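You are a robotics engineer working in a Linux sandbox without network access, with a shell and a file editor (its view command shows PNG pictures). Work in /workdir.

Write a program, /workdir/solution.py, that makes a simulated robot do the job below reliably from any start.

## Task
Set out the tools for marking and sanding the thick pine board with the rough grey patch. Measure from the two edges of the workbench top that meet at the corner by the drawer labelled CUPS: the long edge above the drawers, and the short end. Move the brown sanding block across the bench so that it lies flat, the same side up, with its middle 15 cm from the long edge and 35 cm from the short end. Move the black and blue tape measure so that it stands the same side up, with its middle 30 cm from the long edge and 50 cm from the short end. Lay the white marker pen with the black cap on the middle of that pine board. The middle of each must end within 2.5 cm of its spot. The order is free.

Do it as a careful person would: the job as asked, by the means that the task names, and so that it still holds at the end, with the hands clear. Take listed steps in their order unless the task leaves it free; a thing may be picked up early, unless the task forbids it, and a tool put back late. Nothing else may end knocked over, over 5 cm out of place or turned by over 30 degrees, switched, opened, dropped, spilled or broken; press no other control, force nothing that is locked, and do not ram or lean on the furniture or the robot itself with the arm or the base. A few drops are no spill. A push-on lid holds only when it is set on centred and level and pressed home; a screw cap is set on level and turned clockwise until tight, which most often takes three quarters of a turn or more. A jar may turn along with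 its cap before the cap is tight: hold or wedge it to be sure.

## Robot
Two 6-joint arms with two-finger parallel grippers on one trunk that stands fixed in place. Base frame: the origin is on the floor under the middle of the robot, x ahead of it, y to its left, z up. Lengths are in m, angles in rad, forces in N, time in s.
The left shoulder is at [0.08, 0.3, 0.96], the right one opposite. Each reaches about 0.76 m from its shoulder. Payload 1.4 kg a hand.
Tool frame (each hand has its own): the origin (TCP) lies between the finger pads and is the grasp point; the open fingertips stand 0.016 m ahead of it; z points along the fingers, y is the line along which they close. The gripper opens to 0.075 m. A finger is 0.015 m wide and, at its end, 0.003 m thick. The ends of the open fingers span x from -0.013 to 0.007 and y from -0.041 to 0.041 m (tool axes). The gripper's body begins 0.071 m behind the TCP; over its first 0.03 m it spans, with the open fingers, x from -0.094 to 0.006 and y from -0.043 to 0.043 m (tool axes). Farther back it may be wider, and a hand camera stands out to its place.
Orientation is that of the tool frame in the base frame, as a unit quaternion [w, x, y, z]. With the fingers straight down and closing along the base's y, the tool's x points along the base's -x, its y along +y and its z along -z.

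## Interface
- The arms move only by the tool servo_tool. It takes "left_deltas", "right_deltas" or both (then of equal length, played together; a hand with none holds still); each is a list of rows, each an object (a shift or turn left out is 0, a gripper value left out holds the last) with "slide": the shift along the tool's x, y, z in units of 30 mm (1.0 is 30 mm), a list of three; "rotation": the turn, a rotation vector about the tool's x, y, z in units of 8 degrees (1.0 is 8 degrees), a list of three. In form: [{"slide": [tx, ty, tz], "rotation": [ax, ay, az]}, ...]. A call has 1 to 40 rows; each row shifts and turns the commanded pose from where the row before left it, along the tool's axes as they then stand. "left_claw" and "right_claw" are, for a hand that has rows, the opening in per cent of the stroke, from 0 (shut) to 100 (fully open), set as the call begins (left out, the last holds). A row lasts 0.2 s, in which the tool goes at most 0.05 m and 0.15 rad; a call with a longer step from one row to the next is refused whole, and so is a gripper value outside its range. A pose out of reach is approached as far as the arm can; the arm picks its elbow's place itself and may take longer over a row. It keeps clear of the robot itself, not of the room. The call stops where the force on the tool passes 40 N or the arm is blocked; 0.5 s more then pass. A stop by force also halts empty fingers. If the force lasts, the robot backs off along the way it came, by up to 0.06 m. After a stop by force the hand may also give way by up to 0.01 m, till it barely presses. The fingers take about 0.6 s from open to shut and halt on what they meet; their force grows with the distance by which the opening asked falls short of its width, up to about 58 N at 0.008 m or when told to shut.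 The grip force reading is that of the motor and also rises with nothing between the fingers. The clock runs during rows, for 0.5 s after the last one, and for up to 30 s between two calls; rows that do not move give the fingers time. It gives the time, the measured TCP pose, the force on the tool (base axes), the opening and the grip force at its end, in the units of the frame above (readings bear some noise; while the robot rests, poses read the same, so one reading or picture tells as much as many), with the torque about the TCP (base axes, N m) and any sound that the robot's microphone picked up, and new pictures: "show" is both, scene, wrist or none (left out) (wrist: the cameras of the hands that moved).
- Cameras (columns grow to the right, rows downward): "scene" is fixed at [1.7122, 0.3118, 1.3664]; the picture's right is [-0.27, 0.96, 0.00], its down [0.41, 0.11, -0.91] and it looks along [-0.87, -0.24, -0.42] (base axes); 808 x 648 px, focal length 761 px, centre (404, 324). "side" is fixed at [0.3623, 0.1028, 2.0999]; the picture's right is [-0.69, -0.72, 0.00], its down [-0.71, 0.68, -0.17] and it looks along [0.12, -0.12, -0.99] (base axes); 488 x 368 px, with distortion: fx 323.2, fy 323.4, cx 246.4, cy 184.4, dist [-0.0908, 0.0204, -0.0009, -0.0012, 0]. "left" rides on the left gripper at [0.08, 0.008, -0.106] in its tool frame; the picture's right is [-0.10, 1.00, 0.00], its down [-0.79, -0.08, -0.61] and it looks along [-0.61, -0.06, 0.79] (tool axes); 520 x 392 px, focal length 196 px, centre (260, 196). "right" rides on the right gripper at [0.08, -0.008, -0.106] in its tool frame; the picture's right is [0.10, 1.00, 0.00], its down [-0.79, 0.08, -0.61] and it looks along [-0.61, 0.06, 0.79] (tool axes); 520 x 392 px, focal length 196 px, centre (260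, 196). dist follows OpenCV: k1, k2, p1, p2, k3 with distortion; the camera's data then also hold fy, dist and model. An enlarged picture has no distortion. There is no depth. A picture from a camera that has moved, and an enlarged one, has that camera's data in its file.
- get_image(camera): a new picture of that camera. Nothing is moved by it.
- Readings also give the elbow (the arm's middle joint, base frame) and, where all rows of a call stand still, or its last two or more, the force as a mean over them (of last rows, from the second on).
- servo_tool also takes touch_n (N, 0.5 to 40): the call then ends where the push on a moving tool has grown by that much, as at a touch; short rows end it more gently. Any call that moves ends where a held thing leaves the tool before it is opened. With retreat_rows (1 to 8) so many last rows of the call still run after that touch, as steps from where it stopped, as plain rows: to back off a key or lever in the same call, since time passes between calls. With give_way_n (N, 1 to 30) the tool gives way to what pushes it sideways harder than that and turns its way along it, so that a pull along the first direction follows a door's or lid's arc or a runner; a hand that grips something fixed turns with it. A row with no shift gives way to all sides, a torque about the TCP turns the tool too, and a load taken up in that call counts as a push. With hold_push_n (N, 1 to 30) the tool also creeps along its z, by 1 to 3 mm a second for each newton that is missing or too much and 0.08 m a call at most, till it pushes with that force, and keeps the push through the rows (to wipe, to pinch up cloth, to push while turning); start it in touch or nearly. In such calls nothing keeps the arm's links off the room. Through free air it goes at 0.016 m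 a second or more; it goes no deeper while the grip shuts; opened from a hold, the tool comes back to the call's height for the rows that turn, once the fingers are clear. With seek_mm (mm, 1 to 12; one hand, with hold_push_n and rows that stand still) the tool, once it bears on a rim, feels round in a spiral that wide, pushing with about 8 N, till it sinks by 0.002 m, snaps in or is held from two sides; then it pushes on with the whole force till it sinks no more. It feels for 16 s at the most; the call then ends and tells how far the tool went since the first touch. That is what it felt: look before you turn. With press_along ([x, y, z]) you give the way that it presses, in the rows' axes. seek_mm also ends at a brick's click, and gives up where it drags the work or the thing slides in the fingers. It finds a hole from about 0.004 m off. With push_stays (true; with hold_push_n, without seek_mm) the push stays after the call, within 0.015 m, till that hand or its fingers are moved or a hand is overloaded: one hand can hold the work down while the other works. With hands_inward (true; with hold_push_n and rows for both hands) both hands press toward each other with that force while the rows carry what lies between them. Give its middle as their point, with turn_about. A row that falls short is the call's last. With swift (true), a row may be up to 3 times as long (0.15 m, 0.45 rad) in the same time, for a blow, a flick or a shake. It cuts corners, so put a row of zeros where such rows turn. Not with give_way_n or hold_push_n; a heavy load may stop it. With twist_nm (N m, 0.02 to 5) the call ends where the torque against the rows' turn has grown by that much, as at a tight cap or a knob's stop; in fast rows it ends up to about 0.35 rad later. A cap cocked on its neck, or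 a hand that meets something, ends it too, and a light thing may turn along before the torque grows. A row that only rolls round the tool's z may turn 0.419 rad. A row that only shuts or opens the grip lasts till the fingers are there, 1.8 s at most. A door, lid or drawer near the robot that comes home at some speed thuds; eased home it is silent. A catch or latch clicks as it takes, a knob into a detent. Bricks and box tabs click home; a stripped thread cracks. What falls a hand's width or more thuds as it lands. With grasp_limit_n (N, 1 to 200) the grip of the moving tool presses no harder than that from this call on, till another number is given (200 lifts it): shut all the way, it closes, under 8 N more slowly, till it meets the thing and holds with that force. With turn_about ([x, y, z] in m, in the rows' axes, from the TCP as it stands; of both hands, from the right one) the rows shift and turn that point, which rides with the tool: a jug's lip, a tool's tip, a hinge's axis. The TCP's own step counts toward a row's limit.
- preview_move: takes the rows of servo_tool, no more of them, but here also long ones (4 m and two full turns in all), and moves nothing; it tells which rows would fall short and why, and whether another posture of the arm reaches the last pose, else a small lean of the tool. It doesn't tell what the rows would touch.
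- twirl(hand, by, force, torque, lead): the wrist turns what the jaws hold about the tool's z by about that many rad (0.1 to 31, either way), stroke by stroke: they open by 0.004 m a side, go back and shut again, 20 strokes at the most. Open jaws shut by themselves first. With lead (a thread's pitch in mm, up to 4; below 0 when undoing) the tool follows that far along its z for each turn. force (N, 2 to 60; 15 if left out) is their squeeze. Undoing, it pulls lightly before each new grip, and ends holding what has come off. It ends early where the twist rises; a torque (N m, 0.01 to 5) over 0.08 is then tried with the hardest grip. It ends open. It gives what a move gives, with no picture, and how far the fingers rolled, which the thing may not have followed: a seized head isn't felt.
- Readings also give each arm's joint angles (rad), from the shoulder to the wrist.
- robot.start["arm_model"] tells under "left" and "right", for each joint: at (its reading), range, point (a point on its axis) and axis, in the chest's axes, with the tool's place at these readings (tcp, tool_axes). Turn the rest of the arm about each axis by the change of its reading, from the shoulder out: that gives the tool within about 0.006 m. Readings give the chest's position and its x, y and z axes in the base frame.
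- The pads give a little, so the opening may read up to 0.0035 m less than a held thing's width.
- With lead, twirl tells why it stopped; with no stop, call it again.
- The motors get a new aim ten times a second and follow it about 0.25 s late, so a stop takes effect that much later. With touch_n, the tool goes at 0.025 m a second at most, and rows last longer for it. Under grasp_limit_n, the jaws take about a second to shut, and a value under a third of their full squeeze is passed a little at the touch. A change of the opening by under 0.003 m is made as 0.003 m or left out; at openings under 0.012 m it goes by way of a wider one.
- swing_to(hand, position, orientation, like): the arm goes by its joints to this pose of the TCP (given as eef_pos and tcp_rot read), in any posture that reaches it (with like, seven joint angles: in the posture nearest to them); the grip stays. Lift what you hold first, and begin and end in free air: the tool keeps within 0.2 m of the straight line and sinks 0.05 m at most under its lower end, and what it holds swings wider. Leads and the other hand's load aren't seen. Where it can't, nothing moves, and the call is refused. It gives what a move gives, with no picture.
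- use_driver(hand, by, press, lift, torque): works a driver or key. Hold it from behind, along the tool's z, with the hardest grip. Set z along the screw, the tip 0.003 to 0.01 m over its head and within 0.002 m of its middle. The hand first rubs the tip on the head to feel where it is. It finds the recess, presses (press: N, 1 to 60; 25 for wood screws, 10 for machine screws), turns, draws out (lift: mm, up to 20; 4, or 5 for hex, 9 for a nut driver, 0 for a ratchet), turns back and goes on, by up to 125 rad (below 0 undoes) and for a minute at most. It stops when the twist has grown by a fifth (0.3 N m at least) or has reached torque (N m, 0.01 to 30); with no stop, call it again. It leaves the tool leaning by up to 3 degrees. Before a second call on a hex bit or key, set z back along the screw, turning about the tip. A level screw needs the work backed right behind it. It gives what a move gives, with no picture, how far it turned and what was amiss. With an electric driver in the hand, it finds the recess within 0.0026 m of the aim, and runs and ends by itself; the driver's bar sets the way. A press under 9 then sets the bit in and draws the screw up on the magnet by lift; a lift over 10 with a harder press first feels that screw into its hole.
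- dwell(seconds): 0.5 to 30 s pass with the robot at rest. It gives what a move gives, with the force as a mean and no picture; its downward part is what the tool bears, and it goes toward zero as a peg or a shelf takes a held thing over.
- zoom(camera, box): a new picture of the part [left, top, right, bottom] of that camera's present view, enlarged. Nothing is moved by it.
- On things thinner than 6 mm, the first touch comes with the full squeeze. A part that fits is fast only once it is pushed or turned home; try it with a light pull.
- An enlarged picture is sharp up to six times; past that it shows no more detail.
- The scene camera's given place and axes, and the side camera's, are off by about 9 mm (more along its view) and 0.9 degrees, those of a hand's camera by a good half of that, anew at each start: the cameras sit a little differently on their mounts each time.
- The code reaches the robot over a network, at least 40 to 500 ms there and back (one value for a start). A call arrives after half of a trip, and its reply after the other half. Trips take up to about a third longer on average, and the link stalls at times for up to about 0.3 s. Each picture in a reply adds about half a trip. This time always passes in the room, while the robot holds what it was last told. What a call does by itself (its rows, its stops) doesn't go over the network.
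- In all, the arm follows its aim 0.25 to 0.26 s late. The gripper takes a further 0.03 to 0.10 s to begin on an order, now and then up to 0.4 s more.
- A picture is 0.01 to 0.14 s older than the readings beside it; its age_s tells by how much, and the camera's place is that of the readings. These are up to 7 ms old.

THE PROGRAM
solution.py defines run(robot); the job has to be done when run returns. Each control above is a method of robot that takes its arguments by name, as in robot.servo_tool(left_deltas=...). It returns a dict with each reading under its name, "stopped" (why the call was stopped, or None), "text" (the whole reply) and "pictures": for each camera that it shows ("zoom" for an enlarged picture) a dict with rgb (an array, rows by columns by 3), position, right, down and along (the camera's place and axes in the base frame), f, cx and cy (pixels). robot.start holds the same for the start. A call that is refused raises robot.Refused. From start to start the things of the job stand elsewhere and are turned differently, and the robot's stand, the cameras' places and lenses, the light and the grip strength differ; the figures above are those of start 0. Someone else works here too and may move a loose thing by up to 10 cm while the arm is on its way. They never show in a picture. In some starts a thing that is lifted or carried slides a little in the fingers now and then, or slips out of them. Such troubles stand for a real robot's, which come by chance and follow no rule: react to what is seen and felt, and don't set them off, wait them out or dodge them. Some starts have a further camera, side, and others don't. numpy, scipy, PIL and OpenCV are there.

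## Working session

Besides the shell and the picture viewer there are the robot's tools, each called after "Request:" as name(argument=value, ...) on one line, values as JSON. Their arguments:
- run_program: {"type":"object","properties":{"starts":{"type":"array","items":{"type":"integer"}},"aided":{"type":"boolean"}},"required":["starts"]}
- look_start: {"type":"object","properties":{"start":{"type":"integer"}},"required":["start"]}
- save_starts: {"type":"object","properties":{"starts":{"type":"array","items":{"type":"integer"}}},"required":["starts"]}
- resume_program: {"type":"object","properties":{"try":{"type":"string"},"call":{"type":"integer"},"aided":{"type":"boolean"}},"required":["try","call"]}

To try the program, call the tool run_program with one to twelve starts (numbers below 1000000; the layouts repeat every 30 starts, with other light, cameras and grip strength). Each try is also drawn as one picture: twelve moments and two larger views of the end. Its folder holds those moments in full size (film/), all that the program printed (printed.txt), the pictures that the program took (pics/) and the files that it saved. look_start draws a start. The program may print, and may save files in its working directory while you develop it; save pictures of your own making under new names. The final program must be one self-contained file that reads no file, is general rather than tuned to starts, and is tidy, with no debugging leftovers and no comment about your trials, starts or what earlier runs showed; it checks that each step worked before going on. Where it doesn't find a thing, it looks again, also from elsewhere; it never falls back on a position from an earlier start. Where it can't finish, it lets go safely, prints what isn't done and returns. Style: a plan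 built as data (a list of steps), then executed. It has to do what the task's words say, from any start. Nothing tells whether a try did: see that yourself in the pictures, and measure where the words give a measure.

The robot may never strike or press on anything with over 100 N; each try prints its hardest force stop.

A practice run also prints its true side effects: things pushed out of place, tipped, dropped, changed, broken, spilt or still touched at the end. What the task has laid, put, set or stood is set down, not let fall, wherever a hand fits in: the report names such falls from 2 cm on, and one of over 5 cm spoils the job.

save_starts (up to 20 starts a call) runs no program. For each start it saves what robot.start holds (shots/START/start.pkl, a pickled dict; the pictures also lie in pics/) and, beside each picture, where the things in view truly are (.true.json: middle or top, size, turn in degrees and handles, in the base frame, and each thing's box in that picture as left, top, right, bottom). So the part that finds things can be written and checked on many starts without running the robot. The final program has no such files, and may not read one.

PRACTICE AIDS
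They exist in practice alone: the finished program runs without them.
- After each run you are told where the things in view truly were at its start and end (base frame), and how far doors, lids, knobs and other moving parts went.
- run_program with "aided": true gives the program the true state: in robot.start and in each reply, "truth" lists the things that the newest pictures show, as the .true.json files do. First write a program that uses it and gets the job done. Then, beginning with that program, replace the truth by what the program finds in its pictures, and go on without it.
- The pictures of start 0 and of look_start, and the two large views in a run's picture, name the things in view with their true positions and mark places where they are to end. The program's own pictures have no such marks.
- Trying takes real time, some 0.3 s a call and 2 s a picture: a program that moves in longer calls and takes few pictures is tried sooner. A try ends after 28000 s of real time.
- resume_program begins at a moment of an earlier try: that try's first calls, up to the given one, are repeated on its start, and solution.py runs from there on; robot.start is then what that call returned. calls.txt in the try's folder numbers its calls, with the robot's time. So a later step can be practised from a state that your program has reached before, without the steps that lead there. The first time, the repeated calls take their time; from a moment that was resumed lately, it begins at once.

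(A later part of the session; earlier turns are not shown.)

```bash
cd /workdir; sed -n 420,900p solution.py
```

```text
        results = []
        for guess in trials[np.argsort(-scores)[:4]]:
            if not self.anchored:
                self.state[:2] = guess[:2]
            for tolerance in (0.03, 0.012):
                found = spots(guess)
                near = np.linalg.norm(wrap(found, HOLE_PITCH), axis=-1) < tolerance
                if near.sum() < 2:
                    break
                drilled = np.c_[np.round(found[near] / HOLE_PITCH) * HOLE_PITCH, np.zeros(near.sum())]

                def predict(states):
                    place, axes = self.camera(shot, states)
                    return shot.project((drilled - place[:, None]) @ axes)

                guess, covariance, misfit, cost = self._update(predict, holes[near], 0.6, guess)
            else:
                fitting = int(np.sum(misfit < 2.0))
                results.append((6 * fitting - cost, fitting, guess, covariance))
        merit, fitting, state, covariance = max(results, key=lambda result: result[0], default=(0, 0, 0, 0))
        if merit <= 0 or fitting < max(2 if self.anchored else 6, len(holes) / 3):
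            return 0
        self.state, self.covariance, self.anchored = state, covariance, True
        shot.place, shot.axes = self.camera(shot)
        return fitting

    def register_fingers(self, shots):
        """Learn a hand camera's mount from its open fingertips, which stay dark against the wood."""
        shot = shots[0]

        def predict(states):
            place, axes = self._mount(shot.hand, states)
            return shot.project((OPEN_FINGERTIPS - place[:, None]) @ axes)

        colours = np.array([cv2.GaussianBlur(shot.rgb, (0, 0), 0.7) for shot in shots], float)
        warmth = (colours[..., 0] - colours[..., 2]).max(0)
        expected = predict(self.state[None])[0]
        column, row = expected.mean(0).astype(int)
        wood = np.median(warmth[row - 25:row + 25, column - 35:column + 35])
        parts = ndimage.label(warmth < 0.4 * wood)[0]
        gripper = np.argwhere(parts == parts[-40, column])[:, ::-1]
        tips = []
        for tip in expected:
            near = gripper[np.linalg.norm(gripper - tip, axis=1) < 40]
            if not len(near) or not parts[-40, column]:
                return False
            top = near[:, 1].min()
            tips.append([near[near[:, 1] <= top + 1, 0].mean(), top - 0.5])
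        state, covariance, misfit, cost = self._update(predict, np.array(tips), 1.0, self.state)
        if misfit.max() > 3.0 or cost > 25:
            return False
        self.state, self.covariance = state, covariance
        return True


# ----------------------------------------------------------------------------------------------
# Driving an arm.
# ----------------------------------------------------------------------------------------------
ROW_SHIFT, ROW_TURN, ROWS_A_CALL = 0.03, np.radians(8), 40
HELD_UP = 0.019  # an empty hand that trails its command by more than this has met something
# Postures of the left arm, in degrees: swivel, shoulder, elbow, the fingers' lean, yaw and roll.
PARKED = (35, 0, 80, 15, 0, 0)
VIEWS = ((-10, 29, 34, 35, -35, 100), (-35, 26, 52, 20, -30, 90),
         (-20, 26, 52, 20, 30, -90), (-30, 11, 46, 42, 30, -110))
OTHER_VIEWS = ((5, 20, 42, 35, -35, 100), (-25, 12, 48, 35, -30, 105),
               (-5, 18, 50, 28, 30, -100), (-42, 26, 40, 30, 30, -95))


def posture(hand, swivel, shoulder, elbow, lean, yaw, roll):
    side = SIDE[hand]
    return np.radians([side * swivel, shoulder, elbow, 180 - lean - shoulder - elbow, side * yaw, side * roll])


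class Arm:
    """One arm with its gripper and camera, driven by where its tool truly is."""

    def __init__(self, robot, hand, calibration):
        self.robot, self.hand, self.calibration = robot, hand, calibration
        self.reply = robot.start
        self.aim = forward(self.joints)

    @property
    def joints(self):
        return read_joints(self.reply, self.hand)

    @property
    def pose(self):
        return self.calibration.tool(self.hand, self.joints)

    @property
    def opening(self):
        return self.reply[self.hand + "_opening"]

    @property
    def trail(self):
        """How far the soft joints leave the tool behind its command."""
        return self.aim[0] - forward(self.joints)[0]

    def follow(self, places, axes, rest=1, **options):
        """Play commanded poses, one a row. Tells whether the arm got through them."""
        places, axes = np.vstack([self.aim[0], places]), np.concatenate([self.aim[1][None], axes])
        back = transposed(axes[:-1])
        slides = apply(back, np.diff(places, axis=0)) / ROW_SHIFT
        turns = Rotation.from_matrix(back @ axes[1:]).as_rotvec() / ROW_TURN
        rows = [{"slide": s.tolist(), "rotation": t.tolist()} for s, t in zip(slides, turns)]
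        rows += [{"slide": [0, 0, 0]}] * rest
        for first in range(0, len(rows), ROWS_A_CALL):
            batch = {self.hand + "_deltas": rows[first:first + ROWS_A_CALL]}
            self.reply = self.robot.servo_tool(**batch, **options)
            if self.reply["stopped"] or "out of reach" in self.reply["text"]:
                self.aim = forward(self.joints)
                return False
        self.aim = places[-1], axes[-1]
        return True

    def swing(self, q):
        """Go by the joints to the readings q."""
        start = inverse(*self.aim)[0]
        places, axes = forward(np.linspace(start, q, 60))
        shift = np.linalg.norm(np.diff(places, axis=0), axis=-1).max() / 0.035
        spin = Rotation.from_matrix(transposed(axes[:-1]) @ axes[1:]).magnitude().max() / 0.12
        return self.follow(*forward(np.linspace(start, q, int(59 * max(shift, spin)) + 2)[1:]), rest=2)

    def command(self, place, axes, trail):
        """The command, kept within the arm's range, that brings the tool to a true pose."""
        place, axes = forward(self.calibration.joints(self.hand, place, axes)[0])
        q = inverse(place + trail, axes)[0]
        return forward(np.clip(q, JOINT_MIN + 0.005, JOINT_MAX - 0.005))

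    def trace(self, places, axes, step=0.01, trail=0.0):
        """Go through true poses, `step` metres a row at most."""
        stops = [self.aim, *zip(*self.command(places, axes, trail))]
        legs = [straight(a, b, step / 4, 0.015) for a, b in zip(stops, stops[1:])]
        places, axes = (np.concatenate([leg[part][1:] for leg in legs]) for part in (0, 1))
        return self.follow(places[::-4][::-1], axes[::-4][::-1])

    def slide(self, place, axes, step=0.01, trail=None):
        return self.trace(place[None], axes[None], step, self.trail if trail is None else trail)

    def settle(self, place, axes, within=0.004):
        """Go straight to a true pose, and make up for what the joints fall short. Tells whether it was free to."""
        trail = self.trail
        for _ in range(3):
            if np.linalg.norm(self.pose[0] - place) > within:
                if not self.slide(place, axes, trail=trail) or np.linalg.norm(self.trail) > HELD_UP:
                    return False
                trail = (trail + self.trail) / 2
        return True

    def touch_down(self, place, axes, bearing=None):
        """Lower the tool to about a true pose, until it sinks no farther.

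        The command is then left `bearing` above the tool, so that a load is handed over; or, with
        none given, where the tool barely presses.
        """
        self.slide(place + 0.008 * UP, axes)
        trail, depth = self.trail, 0.002
        self.slide(place - depth * UP, axes, 0.005, trail)
        for _ in range(7):
            height, depth = self.pose[0][2], depth + 0.004
            self.slide(place - depth * UP, axes, 0.005, trail)
            if height - self.pose[0][2] < 0.0012 and height < place[2] + depth:
                break
        if bearing is not None:
            trail = np.r_[self.trail[:2], bearing]
        self.slide(np.r_[place[:2], self.pose[0][2]], axes, 0.005, trail)

    def grip(self, opening, **options):
        options[self.hand + "_claw"] = float(np.clip(100 * opening / STROKE, 0, 100))
        return self.follow(self.aim[0][None], self.aim[1][None], rest=6, **options)

    def shoot(self):
        picture = self.robot.get_image(camera=self.hand)["pictures"][self.hand]
        centre = np.array([picture["cx"], picture["cy"]]) - 0.5
        return Shot(self.hand, picture["rgb"], picture["f"], centre, self.joints, self.opening)


# ----------------------------------------------------------------------------------------------
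# Seeing the bench and what is on it.
# ----------------------------------------------------------------------------------------------
# The log odds of each look in a pixel: a constant, then the weights of the pixel's brightness,
# saturation, redness and grain, each measured against the bare wood around it.
LOOKS = {"marked wood": (0.0, 0.0, 0, 0, 0.0),
         "smooth wood": (5.3, -4.1, -11, 66, -7.3),
         "cork": (-1.0, 14.1, 1, 265, -0.1),
         "pine": (-2.1, 9.5, 5, -83, -1.3),
         "white": (-10.1, 2.7, -27, -110, 0.3),
         "dark": (-9.8, -12.9, -45, -35, 1.5)}
TOP = ((0.0, -2.0), (0.8, 0.0))           # the part of the bench top that is looked at, from the corner
WORK_AREA = ((-0.03, 0.58), (-1.2, 0.0))  # from the corner; the arms reach no farther
LEAST_MATCH, LEAST_FIT, LEAST_SAMENESS = 0.3, 0.3, 0.6


@dataclass
class Terrain:
    """The height of whatever stands on the bench, on a grid."""
    origin: np.ndarray
    heights: np.ndarray
    cell = 0.005

    @classmethod
    def flat(cls, corner):
        return cls(corner + [-0.3, -1.5], np.zeros((230, 350), np.float32))

    def cells(self, points):
        index = np.rint((points[..., :2] - self.origin) / self.cell).astype(int)
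        return tuple(np.clip(index[..., axis], 0, self.heights.shape[axis] - 1) for axis in (0, 1))

    def gap(self, points):
        """How far the lowest of each set of points stands above the terrain."""
        return (points[..., 2] - self.heights[self.cells(points)]).min(-1)

    def with_things(self, things, margin):
        heights = self.heights.copy()
        for kind, pose in things.items():
            cells = self.cells(posed(pose, kind.footprint(self.cell / 2)))
            heights[cells] = np.maximum(heights[cells], pose[2] + kind.size[2])
        disc = cv2.getStructuringElement(cv2.MORPH_ELLIPSE, (2 * round(margin / self.cell) + 1,) * 2)
        return Terrain(self.origin, cv2.dilate(heights, disc))


def sharpness(shot, points):
    """How finely a picture resolves the bench at some points."""
    return shot.place[2] / np.sum((points - shot.place)**2, -1)


def outline(shot, points):
    """The pixels that a convex body covers. What lies behind the camera, or nearly, is cut off."""
    mask = np.zeros(shot.hidden.shape, np.uint8)
    local, nearest = (points - shot.place) @ shot.axes, 0.02
    ahead, behind = local[local[:, 2] > nearest], local[local[:, 2] <= nearest, None]
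    if len(ahead):
        cuts = behind + (ahead - behind) * (nearest - behind[..., 2:]) / (ahead - behind)[..., 2:]
        pixels = shot.project(np.vstack([ahead, *cuts]))
        cv2.fillConvexPoly(mask, cv2.convexHull(np.int32(16 * pixels)), 1, shift=4)
    return mask


def cover(shot, things, grow=2):
    """The pixels that some things cover."""
    mask = np.zeros(shot.hidden.shape, np.uint8)
    for kind, pose in things.items():
        mask |= outline(shot, posed(pose, kind.box))
    return cv2.dilate(mask, np.ones((2 * grow + 1,) * 2)) > 0


def has_shifted(body, before, after):
    """Whether a held body, given as it lay in the first of two pictures, has moved in the fingers."""
    mask, edges = outline(before, body) > 0, []
    for shot in (before, after):
        light = np.log(cv2.GaussianBlur(shot.rgb.astype(np.float32), (0, 0), 0.8) + 10)
        edges.append(np.ravel([cv2.Sobel(light, -1, *order)[mask] for order in ((1, 0), (0, 1))]))
    return np.corrcoef(edges)[0, 1] < LEAST_SAMENESS


def find_corner(shots):
    """Where the long edge and the short end of the top meet, or None."""
    cell, middle = 0.002, np.mean([shot.place for shot in shots], 0)
    lines = middle[0] + np.arange(-0.4, 0.55, cell), middle[1] + np.arange(0.9, -0.6, -cell)
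    points = grid(*lines)
    warmths = {shot: np.log(np.float32((shot.rgb[..., 0] + 6.0) / (shot.rgb[..., 2] + 6.0))) for shot in shots}
    wood, weights, steps = 0.0, 1e-9, [0.0, 0.0]
    for shot in shots:
        warmest = np.percentile([warmths[other] for other in shots if other.hand == shot.hand], 90)
        warm, seen = shot.sample(np.clip(2.5 * (warmths[shot] - warmest) + 1.6, 0, 1), points)
        weight = seen * np.minimum(sharpness(shot, points), 4)
        wood, weights = wood + weight * warm, weights + weight
        warm[~seen] = np.nan
        for axis in (0, 1):
            steps[axis] += (weight * np.nan_to_num(np.roll(warm, -2, axis) - np.roll(warm, 2, axis))).sum(1 - axis)
    wood = wood / weights

    def edge(axis, woodiness):
        """The line, counted from outside, at which the wood begins for good, and its exact place."""
        rough = np.cumsum(woodiness - 0.45).argmin()
        step = ndimage.gaussian_filter1d(steps[axis], 1) / weights.sum(1 - axis)
        index = np.where(np.abs(np.arange(len(step)) - rough) < 0.08 / cell, step, 0).argmax()
        if not 10 < index < len(step) - 10 or step[index] < 0.15:
            return None, None
        near = slice(index - 2, index + 3)
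        return index, np.average(lines[axis][near], weights=np.maximum(step[near], 0))

    front, x = edge(0, np.median(wood, axis=1))
    y = edge(1, np.percentile(wood[front:], 60, axis=0))[1]  # things may hide much of the short end
    return None if x is None or y is None else np.array([x, y])


def spread_out(image, sigma):
    height, width = image.shape[:2]
    small = cv2.resize(image, (width // 8, height // 8), interpolation=cv2.INTER_AREA)
    return cv2.resize(cv2.GaussianBlur(small, (0, 0), sigma / 8), (width, height))


def traits_of(shot, bench):
    """Each pixel's brightness, saturation, redness and grain beside the bare wood around it."""
    red, green, blue = cv2.split(np.log(cv2.GaussianBlur(shot.rgb.astype(np.float32), (0, 0), 0.7) + 6))
    light = (red + green + blue) / 3
    grain = cv2.GaussianBlur(np.abs(light - cv2.GaussianBlur(light, (0, 0), 1.5)), (0, 0), 1.0)
    traits = np.dstack([light, (red - blue) / 2, cv2.GaussianBlur(red - 1.3 * green + 0.3 * blue, (0, 0), 1.3),
                        np.log(cv2.medianBlur(grain, 5) + 0.004)])
    wood = bench & (traits[..., 1] > 0.2)
    if wood.sum() < 500:
        return None
    traits -= np.median(traits[wood], 0)
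    plain = np.float32(wood & (np.abs(traits[..., 1]) < 0.08) & (traits[..., 3] < 0.6))
    return traits - spread_out(traits * plain[..., None], 30) / (spread_out(plain, 30)[..., None] + 0.02)


class View:
    """A registered shot, with the chance of each look in each pixel that shows the bench."""

    def __init__(self, shot, corner, things):
        self.shot = shot
        rows, columns = shot.hidden.shape
        spots = shot.on_bench(grid(np.arange(rows), np.arange(columns))[..., 1::-1]) - corner
        self.on_bench = np.all((spots > TOP[0]) & (spots < TOP[1]), -1) & ~shot.hidden
        traits = traits_of(shot, self.on_bench & ~cover(shot, things))
        if traits is None:
            traits, self.on_bench = np.zeros((rows, columns, 4), np.float32), np.zeros_like(self.on_bench)
        weights = np.float32(list(LOOKS.values()))
        odds = traits @ weights[:, 1:].T + weights[:, 0]
        odds = np.exp(odds - odds.max(-1, keepdims=True))
        self.chance = dict(zip(LOOKS, cv2.split(odds * (self.on_bench / odds.sum(-1))[..., None])))
        self.bare = self.chance["marked wood"] + self.chance["smooth wood"]
        self.blue = np.float32(traits[..., 1] < -0.45) * self.on_bench

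    def likeness(self, kind):
        """From 1 where a pixel looks like a thing to -1 where it shows what the thing would lie on."""
        ground = self.bare + self.chance["pine"] if kind != BOARD else self.bare
        return sum(self.chance[look] for look, _ in kind.parts) - ground


def search(kind, views, corner, floor):
    """The poses in the work area at which the views together look most like a thing, with their match."""
    cell = floor.cell
    points = grid(*(corner[axis] + np.arange(*WORK_AREA[axis], cell) for axis in (0, 1)))
    points[..., 2] = floor.heights[floor.cells(points)] + kind.seen_at
    maps, weights = {look: 0.0 for look, _ in kind.parts}, 0.02
    for view in views:
        weight = view.shot.sample(np.float32(view.on_bench), points)[0] * sharpness(view.shot, points)**2
        weight *= view.shot.sample(view.bare, points)[1]
        weights = weights + weight
        for look in maps:
            maps[look] = maps[look] + weight * view.shot.sample(view.chance[look], points)[0]
    maps = {look: np.float32(total / weights) for look, total in maps.items()}
    half = int((np.hypot(*kind.size[:2]) / 2 + 0.03) / cell)
    offsets = grid(*[np.arange(-half, half + 1) * cell] * 2)

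    def within(local, body, margin):
        low, high = body.min(0)[:2] - margin, body.max(0)[:2] + margin
        return np.prod(np.clip(np.minimum(local - low, high - local) / cell + 0.5, 0, 1), -1)

    def mean(image, mask):
        return cv2.filter2D(image, -1, np.float32(mask / mask.sum()), borderType=cv2.BORDER_CONSTANT)

    yaws = np.radians(np.arange(0, 180 * len(kind.parts), 10))
    scores = []
    for yaw in yaws:
        local = (offsets @ turn(2, yaw))[..., :2]
        ring = within(local, kind.box, 0.028) - within(local, kind.box, 0.01)
        inside = np.prod([np.abs(mean(maps[look], within(local, body, 0))) for look, body in kind.parts], 0)
        scores.append(inside**(1 / len(kind.parts)) - 1.5 * mean(sum(maps.values()), ring))
    turned, match = np.argmax(scores, 0), np.max(scores, 0)
    peaks = np.argwhere((match == ndimage.maximum_filter(match, 2 * half)) & (match > LEAST_MATCH))
    found = [(np.r_[points[i, j] - kind.seen_at * UP, yaws[turned[i, j]]], match[i, j]) for i, j in peaks]
    return sorted(found, key=lambda candidate: -candidate[1])[:3]


def refine(kind, pose, views, things, trust=0.0):
    """Shift a pose until the thing's outlines fit the views. Gives it and how well it fits, up to 1.

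    With `trust`, the pose is drawn toward where it began.
    """
    shots, likeness, usable, shape = [], [], [], kind.shape
    for view in views:
        mask = view.on_bench & ~cover(view.shot, without(things, kind, BOARD))
        if np.any(mask & cover(view.shot, {kind: pose})):
            shots.append(view.shot)
            likeness.append(view.likeness(kind) * mask)
            usable.append(np.float32(mask))

    def covered(images, trial):
        masks = [outline(shot, posed(trial, shape)) for shot in shots]
        return sum(cv2.mean(image, mask)[0] * cv2.countNonZero(mask) for image, mask in zip(images, masks))

    area = covered(usable, pose)
    if area < 100:
        return pose, 0.0

    def shifted(shift):
        return pose + np.r_[turn(2, pose[3])[:2, :2] @ shift[:2], 0, 2 * shift[2] / kind.size[0]]

    def merit(shift):
        return covered(likeness, shifted(shift)) / area - trust * np.sum((shift / [0.01, 0.015, 0.003])**2)

    moves = np.array([[1, 0, 0], [0, 1, 0], [0, 0, 1], [0, 1, 1], [0, 1, -1]])
    shift = np.zeros(3)
    best = merit(shift)
    for step in np.repeat([0.004, 0.002, 0.001, 0.0005], [5, 2, 2, 1]):
        for move in np.vstack([moves, -moves]) * step:
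            trial = merit(shift + move)
            if trial > best:
                best, shift = trial, shift + move
    pose = shifted(shift)
    return pose, covered(likeness, pose) / max(covered(usable, pose), area / 2)


def find_clutter(views, corner, things):
    """The other things on the bench: whatever stands where no view looks through to bare wood."""
    terrain = Terrain.flat(corner)
    points = grid(*(start + terrain.cell * np.arange(count)
                    for start, count in zip(terrain.origin, terrain.heights.shape)))
    standing = np.all((points[..., :2] - corner > TOP[0]) & (points[..., :2] - corner < TOP[1]), -1)
    standing &= terrain.with_things(things, terrain.cell).heights == 0
    evidence = [np.float32((view.on_bench & ~cover(view.shot, things)) * np.where(view.bare > 0.7, -3, 1))
                for view in views]
    levels, storey = [], 0.01
    for height in np.arange(1, 19) * storey:
        votes = sum(np.prod(view.shot.sample(image, points + height * UP), 0)
                    for view, image in zip(views, evidence))
        standing = ndimage.binary_opening(standing & (votes > (-0.5 if levels else 1.5)), np.ones((4, 4)))
        levels.append(standing)
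    levels = np.array(levels)
    labels, count = ndimage.label(levels[0])
    for label in range(1, count + 1):
        # Above a thing's top its shadows in the views taper off; they are cut off there.
        columns = levels[:, labels == label]
        upright = np.sum(columns.mean(1) > 0.8)
        terrain.heights[labels == label] = storey * (columns[:upright].sum(0) + 0.5)
    return terrain


def blueness(kind, pose, views):
    """The share of a thing's pixels that are blue."""
    return np.concatenate([view.blue[cover(view.shot, {kind: pose}, 0) & view.on_bench] for view in views]).mean()


class Bench:
    """What is known of the bench: its corner, the things of the job and the clutter."""

    def __init__(self, calibration):
        self.calibration = calibration
        self.fingers_seen = set()
        self.corner, self.things = None, {}
        self.clutter = Terrain.flat(np.array([0.0, 0.8]))

    def survey(self, shots):
        """Find everything anew in pictures from several places. Tells whether all of it was found."""
        for hand in set(HANDS) - self.fingers_seen:
            if self.calibration.register_fingers([shot for shot in shots if shot.hand == hand]):
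                self.fingers_seen.add(hand)
        registered = [shot for shot in shots if self.calibration.register(shot)]
        registered += [shot for shot in shots if shot not in registered and self.calibration.register(shot)]
        self.things = {}
        if len(registered) < 3:
            return False
        corner = find_corner(registered)
        if corner is not None:
            self.corner = corner
        if self.corner is None:
            return False
        views = [View(shot, self.corner, {}) for shot in registered]
        for kind in (BOARD, *MOVED):
            self.find(kind, views)
        self.clutter = find_clutter(views, self.corner, self.things)
        return all(kind in self.things for kind in (BOARD, *MOVED))

    def floor(self):
        """What the things may lie on: the bench and the board."""
        return Terrain.flat(self.corner).with_things(only(self.things, BOARD), 0.0)

    def find(self, kind, views):
        """Note where a thing lies: on the bench, on the board, or across the board's edge."""
        floor, best = self.floor(), 0.0
        for guess, match in search(kind, views, self.corner, floor):
            under_middle, under_all = (floor.heights[floor.cells(posed(guess, share * kind.footprint()))]
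                                       for share in (0.3, 1.0))
            for height in np.unique(np.linspace(under_middle.min(), under_all.max(), 3)):
                pose, fit = refine(kind, np.r_[guess[:2], height, guess[3]], views, self.things)
                if fit > LEAST_FIT and match * fit > best and (kind != TAPE or blueness(kind, pose, views) > 0.03):
                    self.things[kind], best = pose, match * fit
```

```bash
cd /workdir; sed -n 900,1443p solution.py
```

```text
                    self.things[kind], best = pose, match * fit

    def view(self, shot):
        self.calibration.register(shot)
        return View(shot, self.corner, self.things)

    def gone(self, kind, view):
        """Whether a view shows that a thing is not where it is thought to be. A grazing view cannot tell."""
        if view.shot.place[2] < kind.size[2] + 0.04:
            return False
        pose, fit = refine(kind, self.things[kind], [view], self.things, trust=0.01)
        return fit < 0 or np.linalg.norm((pose - self.things[kind])[:2]) > 0.022

    def check(self, kind, view):
        """A thing's pose, bettered by a close look; or None if it is not seen where it is thought to be.

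        The look is slanting and tells little of the distance, so small changes in that are ignored.
        """
        expected = self.things[kind]
        pose, fit = refine(kind, expected, [view], self.things, trust=0.01)
        sight = (expected - np.r_[view.shot.place, 0]) * [1, 1, 0, 0]
        sight /= np.linalg.norm(sight)
        farther = (pose - expected) @ sight
        pose = pose - np.clip(farther, -0.008, 0.008) * sight
        if fit < LEAST_FIT or np.linalg.norm((pose - expected)[:2]) > 0.014:
            return None
        return pose


# ----------------------------------------------------------------------------------------------
# Planning: which hand takes which thing how, along which route, and in which order.
# ----------------------------------------------------------------------------------------------
READY = 0.085   # the hand comes in and backs out this far along its fingers
LIFT = 0.016    # a carried thing keeps this far above what it passes
LEAST_REACH, EASY_REACH = 0.005, 0.025
MARGINS = (0.01, 0.005, 0.0)  # room to leave beside other things; less only where nothing else goes
EASY_COST = 4.0  # a single move that costs more is weighed against two moves


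@dataclass
class Grasp:
    """The pose of a tool in the frame of the thing that it takes: one, or many in arrays."""
    hand: str
    place: np.ndarray
    axes: np.ndarray

    def __getitem__(self, index):
        return Grasp(self.hand, self.place[index], self.axes[index])

    def on(self, pose, back=0.0):
        spin = turn(2, pose[..., 3])
        axes = spin @ self.axes
        return pose[..., :3] + apply(spin, self.place) - back * axes[..., 2], axes


@dataclass
class Move:
    """One hand takes a thing at `start` with `grasp`, and brings it to `end`, held as `hold`."""
    kind: Kind
    grasp: Grasp
    hold: Grasp
    start: np.ndarray
    end: np.ndarray
    route: np.ndarray
    cost: float
    dragged: bool = False

    @property
    def onto_board(self):
        return self.end[2] > 0


def lowest_tip(axes):
    """The lowest corner of the shut fingertips, from the TCP."""
    corners = box_corners((-0.012, -0.003, 0.016), (0.006, 0.003, 0.016)) @ transposed(axes)
    return corners[np.arange(len(axes)), corners[..., 2].argmin(-1)]


def pinches(kind, hand):
    """The ways to take a thing across its width, the holds to set it down with, and their costs."""
    lean, tilt, offset, height = np.array(list(itertools.product(
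        np.radians(np.arange(0, 64, 3)), np.radians(kind.tilts), kind.grip_offsets, kind.tip_heights))).T
    grasp, hold = (Grasp(hand, np.c_[-offset, 0 * offset, height - lowest_tip(axes)[:, 2]], axes)
                   for axes in (tool_axes(0.0, lean), tool_axes(0.0, lean + tilt)))
    costs = (1.5 * (offset / (0.35 * kind.size[0]))**2 + 100 * (height - kind.tip_heights[0])
             + 0.3 * lean**2 + 15 * tilt)
    return grasp, hold, costs


def presses(kind, hand):
    """The ways to lay shut fingertips on top of a thing, with the camera off to one side."""
    heading, lean, roll, offset = np.array(list(itertools.product(
        np.radians(np.arange(-40, 41, 10)), np.radians(np.arange(40, 69, 4)),
        np.radians([-90, -75, -60, 60, 75, 90]), kind.size[0] * np.array([0.15, 0.3])))).T
    axes = tool_axes(heading, lean, roll)
    place = np.c_[-offset, 0 * offset, 0 * offset + kind.size[2]] - lowest_tip(axes)
    return Grasp(hand, place, axes), lean**2 + heading**2 + 20 * offset


def total_cost(moves):
    return sum(move.cost + 2.0 for move in moves) if moves is not None else np.inf


class Planner:
    """Plans moves around the clutter, and steers clear of the grasps that have failed."""

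    def __init__(self, calibration, bench, failed, margin=MARGINS[0]):
        self.calibration, self.clutter, self.corner = calibration, bench.clutter, bench.corner
        self.failed, self.margin = failed, margin

    def hand(self, hand, opening):
        return hand_points(opening, self.calibration.mounts[hand])

    def reach(self, hand, place, axes):
        return self.calibration.joints(hand, place, axes)[1]

    def strain(self, grasps, poses, terrain, opening=STROKE):
        """The cost of each grasp at each pose: endless where it is out of reach or meets something."""
        place, axes = grasps.on(poses[:, None])
        stops = place, place + LIFT * UP, place - READY * axes[..., 2]
        reach = np.min([self.reach(grasps.hand, stop, axes) for stop in stops], 0)
        good = reach > LEAST_REACH
        place, axes = place[good], axes[good]
        hand = self.hand(grasps.hand, opening)
        body = hand[:, 2] < -0.02
        points = place[:, None] + hand @ transposed(axes)
        sweep = [points - back * axes[:, None, :, 2] for back in np.linspace(0, READY, 4)]
        gap = np.min([terrain.gap(points[:, body]) for points in sweep], 0)
        tips = np.min([terrain.gap(points[:, ~body]) for points in sweep], 0)
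        room = np.linalg.norm((sweep[-1] - self.calibration.base(grasps.hand))[..., :2], axis=-1).min(-1)
        costs = 4 * np.maximum(1 - reach[good] / EASY_REACH, 0)**2 + 3 * np.maximum(1 - gap / 0.02, 0)**2
        for failed_hand, failed_place, failed_axes in self.failed:
            apart = np.linalg.norm(place - failed_place, axis=-1) / 0.03
            apart += np.linalg.norm(axes - failed_axes, axis=(1, 2)) / 0.3
            costs += (failed_hand == grasps.hand) * 2 * np.maximum(1 - apart, 0)
        strain = np.full(reach.shape, np.inf)
        strain[good] = np.where((gap > 0.003) & (tips > -0.001) & (room > 0.1), costs, np.inf)
        return strain

    def route(self, kind, hold, start, end, terrain):
        """The lowest and shortest carry between two poses, and its cost."""
        way = np.r_[end[:3] - start[:3], wrap(end[3] - start[3])]
        share = np.linspace(0, 1, 25)[:, None]
        points = np.vstack([kind.footprint(0.015), hold.place + self.hand(hold.hand, kind.size[1]) @ hold.axes.T])
        points = points[points[:, 2] < 0.1]
        least = max(start[2], end[2])
        aside = np.arange(-3, 4) * 0.035
        detours = np.array(list(itertools.product(aside, aside, [0], way[3] * np.array([-0.25, 0, 0.25]))))
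        for bends in (np.zeros((1, 4)), detours):
            routes = start + share * way + 4 * share * (1 - share) * bends[:, None]
            routes[..., 2] = 0
            floor = np.maximum(-terrain.gap(posed(routes, points)).min(-1), least)
            routes[..., 2] = floor[:, None] + LIFT
            reach = self.reach(hold.hand, *hold.on(routes)).min(-1)
            costs = (100 * (floor - least) + 8 * np.linalg.norm(bends[:, :2], axis=1)
                     + 4 * np.maximum(1 - reach / (2 * LEAST_REACH), 0)**2)
            over_edge = routes[..., 0].min(-1) < min(start[0] - 0.005, self.corner[0] + 0.05)
            costs[(reach < LEAST_REACH) | over_edge] = np.inf
            if costs.min() < 0.2:
                break
        return routes[costs.argmin()], costs.min()

    def carry(self, kind, pose, spot, terrain):
        """The best move that lifts a thing and sets it down at a spot, or None."""
        twists = np.radians(np.tile(kind.twists, 2))
        starts = pose + np.outer(twists + np.repeat([0, np.pi], len(kind.twists)), [0, 0, 0, 1])
        ends = self.poses_at(kind, spot, terrain)
        pairing = 0.5 * np.abs(wrap(ends[:, 3] - starts[:, 3:])) + 50 * np.linalg.norm(ends[:, :3] - spot, axis=1)
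        options = []
        for hand in HANDS:
            grasps, holds, costs = pinches(kind, hand)
            taking = self.strain(grasps, starts, terrain) + 6 * np.abs(twists)[:, None] + costs
            usable = np.isfinite(taking).any(0)
            grasps, holds = grasps[usable], holds[usable]
            costs = taking[:, None, usable] + self.strain(holds, ends, terrain) + pairing[..., None]
            for start, end, index in zip(*np.unravel_index(np.argsort(costs, axis=None)[:8], costs.shape)):
                options.append(Move(kind, grasps[index], holds[index], starts[start], ends[end], None,
                                    costs[start, end, index]))
        best, least = None, np.inf
        for move in sorted(options, key=lambda option: option.cost):
            if move.cost < least - 0.5:
                route, cost = self.route(kind, move.hold, move.start, move.end, terrain)
                if move.cost + cost < least:
                    best, least = replace(move, route=route, cost=move.cost + cost), move.cost + cost
        return best

    def drag(self, kind, pose, spot, terrain):
        """The best move that draws a flat thing to a spot with the fingertips on its top, or None."""
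        start = np.r_[pose[:3], wrap(pose[3], np.pi)]
        route = np.linspace(start, np.r_[spot, start[3]], 8)
        if terrain.gap(posed(route, kind.footprint())).min() < -0.001:
            return None
        moves = []
        for hand in HANDS:
            grasps, costs = presses(kind, hand)
            costs = costs + self.strain(grasps, route[[0, -1]], terrain, 0.0).max(0) + EASY_COST
            grasp = grasps[costs.argmin()]
            moves.append(Move(kind, grasp, grasp, start, route[-1], route, costs.min(), dragged=True))
        return min((move for move in moves if np.isfinite(move.cost)), key=lambda move: move.cost, default=None)

    def poses_at(self, kind, spot, terrain):
        """The poses in which a thing has room at a spot, or just short of it."""
        poses = np.array([[*(spot - turn(2, yaw) @ [short, 0, 0]), yaw]
                          for yaw in np.radians(np.arange(0, 360, 15)) for short in kind.shortfalls])
        return poses[terrain.gap(posed(poses, kind.footprint())) > -0.001]

    def aside(self, kind, pose, terrain):
        """Moves that bring a thing a little way toward the robot or to one side."""
        for distance, angle in itertools.product((0.07, 0.13), np.radians([180, 145, 215, 100, 260])):
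            spot = np.r_[pose[:2] + distance * np.array([np.cos(angle), np.sin(angle)]), 0.0]
            if 0.08 < spot[0] - self.corner[0] < 0.42 and spot[1] < self.corner[1] - 0.08:
                move = self.carry(kind, pose, spot, terrain)
                if kind == BLOCK and abs(angle - np.pi) < 1 and (move is None or move.cost > EASY_COST):
                    move = min(move, self.drag(kind, pose, spot, terrain), key=lambda m: total_cost(m and [m]))
                if move:
                    yield move

    def terrain_for(self, kind, things):
        """What a thing, and the hand that moves it, have to keep clear of."""
        terrain = self.clutter.with_things(without(things, kind, BOARD), self.margin)
        return terrain.with_things(only(things, BOARD), 0.0)

    def transfer(self, kind, things, goal):
        """The one or two moves that bring a thing to its goal, or None."""
        terrain = self.terrain_for(kind, things)
        direct = self.carry(kind, things[kind], goal, terrain)
        options = [direct and [direct]]
        if len(self.poses_at(kind, goal, terrain)) and (direct is None or direct.cost > EASY_COST):
            for first in self.aside(kind, things[kind], terrain):
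                second = self.carry(kind, first.end, goal, terrain)
                options.append(second and [first, second])
        return min(options, key=total_cost)

    def in_best_order(self, things, goals):
        """The moves for as many goals as can be met, and the number of those that are left."""
        best = [], len(goals)
        for kind in goals:
            moves = self.transfer(kind, things, goals[kind])
            if moves:
                later, left = self.in_best_order({**things, kind: moves[-1].end}, without(goals, kind))
                best = min(best, (moves + later, left), key=lambda plan: (plan[1], total_cost(plan[0])))
                if not left and total_cost(best[0]) < (2.0 + EASY_COST / 2) * len(goals):
                    break
        return best

    def moves(self, things, goals):
        """The moves for the goals; where things are in each other's way, one is first put aside."""
        moves, left = self.in_best_order(things, goals)
        if left and not moves:
            for kind in without(things, BOARD):
                for first in self.aside(kind, things[kind], self.terrain_for(kind, things)):
                    later, still_left = self.in_best_order({**things, kind: first.end}, goals)
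                    if still_left < left:
                        return [first] + later
        return moves

    def way(self, hand, start, end, things):
        """Joint angles by which to go from `start` to `end` with the hand clear of everything."""
        terrain, hand_shape = self.clutter.with_things(things, 0.025), self.hand(hand, STROKE)

        def gaps(stops):
            q = np.vstack([np.linspace(a, b, 15) for a, b in zip(stops, stops[1:])])
            place, axes = self.calibration.tool(hand, q)
            return terrain.gap(place[:, None] + hand_shape @ transposed(axes))

        raised = np.array([0, -0.2, 0, 0, 0, 0])
        ways = [[start, *via, end] for via in ([], [(start + end) / 2 + raised], [start + raised, end + raised],
                                               [start + 2 * raised, end + 2 * raised])]
        enough = min(0.05, gaps(ways[0])[[0, -1]].min() - 0.005)
        return max(ways, key=lambda stops: min(gaps(stops).min(), enough))[1:]


# ----------------------------------------------------------------------------------------------
# The job.
# ----------------------------------------------------------------------------------------------
FROM_CORNER = {BLOCK: (0.15, -0.35), TAPE: (0.30, -0.50)}  # from the long edge, from the short end
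ALLOWED = 0.025      # how far from its spot a thing may end
GOOD_ENOUGH = 0.015  # a thing that is seen farther off than this is moved again
ARRIVED = 0.012      # how near the hand has to come to its place on a thing
GRIP_FORCE = 35
ROUNDS = 12          # of looking, planning and acting, at the most
CARRYING = ("glance", "approach", "take", "carry", "set_down", "leave")
DRAGGING = ("glance", "approach", "press", "draw", "leave")


class Trouble(Exception):
    """A step has not worked out; the bench has to be looked at anew."""


def require(condition, complaint):
    if not condition:
        raise Trouble(complaint)


@dataclass
class Step:
    """One line of the plan: the name of a method of Job, and the move that it is part of."""
    action: str
    move: Move


class Job:
    """Looks, plans, and carries out the steps of a plan."""

    def __init__(self, robot):
        self.calibration = Calibration(robot.start)
        self.arms = {hand: Arm(robot, hand, self.calibration) for hand in HANDS}
        self.bench = Bench(self.calibration)
        self.failed = []        # grasps that have not worked
        self.busy = None        # the move for which a hand is down among the things
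        self.free_trail = 0.0   # how far the empty hand sank below its command
        self.easing = 0.0       # how far an arm that has risen will spring up once it moves on

    def planner(self, margin=MARGINS[0]):
        return Planner(self.calibration, self.bench, self.failed, margin)

    def goals(self):
        """The spots of the things that have been found."""
        things = self.bench.things
        goals = {kind: np.r_[self.bench.corner + offset, 0.0]
                 for kind, offset in FROM_CORNER.items() if kind in things}
        if BOARD in things and MARKER in things:
            goals[MARKER] = np.r_[things[BOARD][:2], BOARD.size[2]]
        return goals

    def undone(self, tolerance):
        """The things that are not known to be at their spots."""
        goals = self.goals()
        return [kind for kind in MOVED
                if kind not in goals or np.linalg.norm(self.bench.things[kind][:3] - goals[kind]) > tolerance]

    def plan(self):
        """The list of steps for what is not in its place yet."""
        goals = {kind: self.goals()[kind] for kind in self.undone(GOOD_ENOUGH) if kind in self.goals()}
        for margin in MARGINS:
            moves = self.planner(margin).moves(self.bench.things, goals)
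            steps = [Step(action, move) for move in moves for action in (DRAGGING if move.dragged else CARRYING)]
            if steps:
                return steps[1:]  # the bench has just been looked over, so the first glance is left out
        return []

    # Getting about and looking.

    def travel(self, hand, q):
        arm = self.arms[hand]
        for stop in self.planner().way(hand, arm.joints, q, self.bench.things):
            require(arm.swing(stop), f"the {hand} arm was stopped on its way")

    def park(self, hand):
        if np.abs(self.arms[hand].joints - posture(hand, *PARKED)).max() > 0.1:
            self.travel(hand, posture(hand, *PARKED))

    def clear_hands(self):
        """Have both hands empty and well above the bench."""
        if self.busy:
            self.let_go(self.busy)
            self.busy = None
        for arm in self.arms.values():
            place, axes = arm.pose
            if place[2] < 0.1:
                arm.slide(np.r_[place[:2], 0.125], axes, step=0.025)

    def view(self, hand):
        return self.bench.view(self.arms[hand].shoot())

    def height_above_floor(self, kind, point):
        return self.planner(0.0).terrain_for(kind, self.bench.things).gap(point[None])

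    def survey(self, views):
        """Look over the bench with both hands' cameras. Tells whether everything was found."""
        shots = []
        for hand in HANDS:
            self.park(OTHER[hand])
            for view in views:
                self.travel(hand, posture(hand, *view))
                shots.append(self.arms[hand].shoot())
        self.park(HANDS[-1])
        return self.bench.survey(shots)

    def look_and_plan(self):
        """The steps that are left. Where something is missing or has no way, it looks from elsewhere too."""
        for views in (VIEWS, OTHER_VIEWS):
            if self.survey(views):
                plan = self.plan()
                if plan or not self.undone(GOOD_ENOUGH):
                    return plan
        return self.plan()

    # The steps of a plan and their checks.

    def follow_thing(self, move):
        """Look at the thing from close by, and shift the move's start to where it is."""
        pose = self.bench.check(move.kind, self.view(move.grasp.hand))
        require(pose is not None, f"the {move.kind.name} is no longer where it was")
        shift = pose - self.bench.things[move.kind]
        self.bench.things[move.kind], move.start = pose, move.start + shift

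    def check_grip(self, move):
        width = self.arms[move.grasp.hand].opening
        require(-0.008 < width - move.kind.size[1] < 0.012, f"the {move.kind.name} is not in the fingers")

    def convey(self, move, poses):
        """Bring the held thing through some poses, and feel that it is still in the fingers."""
        arm = self.arms[move.grasp.hand]
        places, axes = move.hold.on(poses)
        height = arm.pose[0][2]
        through = arm.trace(places, axes, 0.012, arm.trail - self.easing * UP)
        if through and arm.pose[0][2] < places[-1, 2] - 0.006:
            through = arm.slide(places[-1], axes[-1])
        self.check_grip(move)
        require(through, f"the carrying of the {move.kind.name} was stopped")
        self.easing = 0.003 if arm.pose[0][2] > height + 0.005 else 0.0

    def stops_at_edge(self, kind, route):
        """How many poses of a route bring a thing to just before the board's edge, and just past it."""
        edge = np.argmax(self.bench.floor().gap(posed(route * [1, 1, 0, 1], kind.footprint())) < 0)
        spacing = np.linalg.norm(np.diff(route[:, :2], axis=0), axis=1).mean()
        poses = np.ceil(0.01 / max(spacing, 0.001))
        return [int(stop) for stop in np.clip([edge - poses, edge + poses + 1], 1, len(route))]

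    def glance(self, move):
        """Make sure from above that everything is where the plan takes it to be."""
        hand = move.grasp.hand
        self.park(OTHER[hand])
        self.travel(hand, posture(hand, *VIEWS[0]))
        view = self.view(hand)
        for kind in self.bench.things:
            require(not self.bench.gone(kind, view), f"the {kind.name} is not where it should be")

    def approach(self, move):
        """Bring the open hand to just short of the thing, steering by its camera."""
        hand, arm = move.grasp.hand, self.arms[move.grasp.hand]
        self.travel(hand, self.calibration.joints(hand, *move.grasp.on(move.start, READY))[0])
        self.busy = move
        self.follow_thing(move)
        for back in (READY, READY / 2):
            require(arm.settle(*move.grasp.on(move.start, back)), f"the {hand} hand was held up")
        self.follow_thing(move)
        arm.settle(*move.grasp.on(move.start, READY / 2))

    def take(self, move):
        """Close the fingers on the thing, and note where they have got it."""
        arm = self.arms[move.grasp.hand]
        place, axes = move.grasp.on(move.start)
        if self.height_above_floor(move.kind, place + lowest_tip(axes[None])[0]) < 0.002:
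            arm.touch_down(place, axes)
        else:
            arm.settle(place, axes)
        require(np.linalg.norm(arm.pose[0] - place) < ARRIVED,
                f"the fingers did not get round the {move.kind.name}")
        self.free_trail = arm.trail[2]
        arm.grip(0.0, grasp_limit_n=GRIP_FORCE)
        self.check_grip(move)
        taken = arm.pose[0] - place
        move.hold = replace(move.hold, place=move.hold.place + turn(2, move.start[3]).T @ taken * [1, 0, 1])

    def carry(self, move):
        """Lift the thing a little and bring it over its spot, making sure of the grip on the way.

        A thing that has sagged in the fingers would shove the board along. So the camera checks
        the hold on both sides of the board's edge, and a thing that has shifted is taken back.
        """
        arm = self.arms[move.grasp.hand]
        shift = np.r_[move.start[:2] - move.route[0, :2], 0, 0]
        route = move.route + np.outer(np.linspace(1, 0, len(move.route)), shift)
        looks = self.stops_at_edge(move.kind, route) if move.onto_board else []
        gripped = looks and self.calibration.locate(arm.shoot())
        stops = sorted({*range(1, len(route), 6), *looks, len(route)})
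        self.easing = 0.0
        for begin, stop in zip([0] + stops, stops):
            self.convey(move, route[begin:stop])
            if stop in looks and has_shifted(posed(move.start, move.kind.shape), gripped, arm.shoot()):
                self.convey(move, route[:stop][::-1])
                raise Trouble(f"the {move.kind.name} has shifted in the fingers")
        self.bench.things[move.kind] = route[-1]

    def set_down(self, move):
        """Lower the thing until it is borne, and open the fingers. If its board has gone, take it back."""
        arm = self.arms[move.grasp.hand]
        if move.onto_board and self.bench.gone(BOARD, self.view(move.grasp.hand)):
            self.convey(move, move.route[::-1])
            raise Trouble(f"the {BOARD.name} is no longer where it was")
        arm.touch_down(*move.hold.on(move.end), bearing=self.free_trail)
        arm.grip(STROKE)
        require(arm.opening > STROKE - 0.005, f"the fingers have not let go of the {move.kind.name}")

    def press(self, move):
        """Lay the shut fingertips on top of a thing that lies too far off to be gripped."""
        arm = self.arms[move.grasp.hand]
        place, axes = move.grasp.on(move.start)
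        arm.grip(0.0, grasp_limit_n=GRIP_FORCE)
        arm.touch_down(place, axes)
        require(np.linalg.norm(arm.pose[0] - place) < ARRIVED, f"the fingers did not meet the {move.kind.name}")

    def draw(self, move):
        """Draw the thing nearer under the fingertips."""
        arm = self.arms[move.grasp.hand]
        place, axes = move.grasp.on(move.end)
        trail = arm.trail - 0.012 * UP
        arm.slide(*arm.pose, 0.005, trail)
        require(arm.slide(place, axes, 0.006, trail), f"the drawing of the {move.kind.name} was stopped")
        arm.slide(arm.pose[0] + LIFT * UP, axes, trail=0.0)

    def leave(self, move):
        """Back the hand out, and see that the thing is where it was put."""
        arm = self.arms[move.grasp.hand]
        place, axes = arm.pose
        arm.slide(place - READY * axes[:, 2], axes, trail=0.0)
        if move.dragged:
            arm.grip(STROKE)
        self.busy = None
        self.bench.things[move.kind] = move.end
        require(self.bench.check(move.kind, self.view(move.grasp.hand)) is not None,
                f"the {move.kind.name} is not where it was put")

    def let_go(self, move):
        """Give up a move: put down what the hand may still hold, and back out."""
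        self.failed.append((move.grasp.hand, *move.grasp.on(move.start)))
        arm = self.arms[move.grasp.hand]
        place, axes = arm.pose
        if 0.005 < arm.opening < STROKE - 0.005:
            drop = self.height_above_floor(move.kind, place) - move.hold.place[2]
            arm.touch_down(place - drop * UP, axes, bearing=self.free_trail)
            arm.grip(STROKE)
        place, axes = arm.pose
        clear = move.grasp.on(move.start, READY)[0][2]
        arm.slide(place + axes[:, 2] * max(clear - place[2], 0) / axes[2, 2], axes, trail=0.0)
        arm.grip(STROKE)


def run(robot):
    job = Job(robot)
    for rounds_left in reversed(range(ROUNDS)):
        try:
            job.clear_hands()
            plan = job.look_and_plan()
            if not plan or not rounds_left:
                break
            for step in plan:
                getattr(job, step.action)(step.move)
        except (Trouble, robot.Refused) as trouble:
            print(f"Looking again: {trouble}.")
    for kind in job.undone(ALLOWED):
        print(f"Not done: the {kind.name} is not in its place.")
```

```bash
cd /workdir; md5sum solution.py; cp solution.py dev/final_026.py; ls; ls tries 2>/dev/null | tail -3
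```

```text
8cd746e7a2dfd99a972a4255f28f3aa2  solution.py
dev
pics
runs
shots
solution.py
start0
view
```

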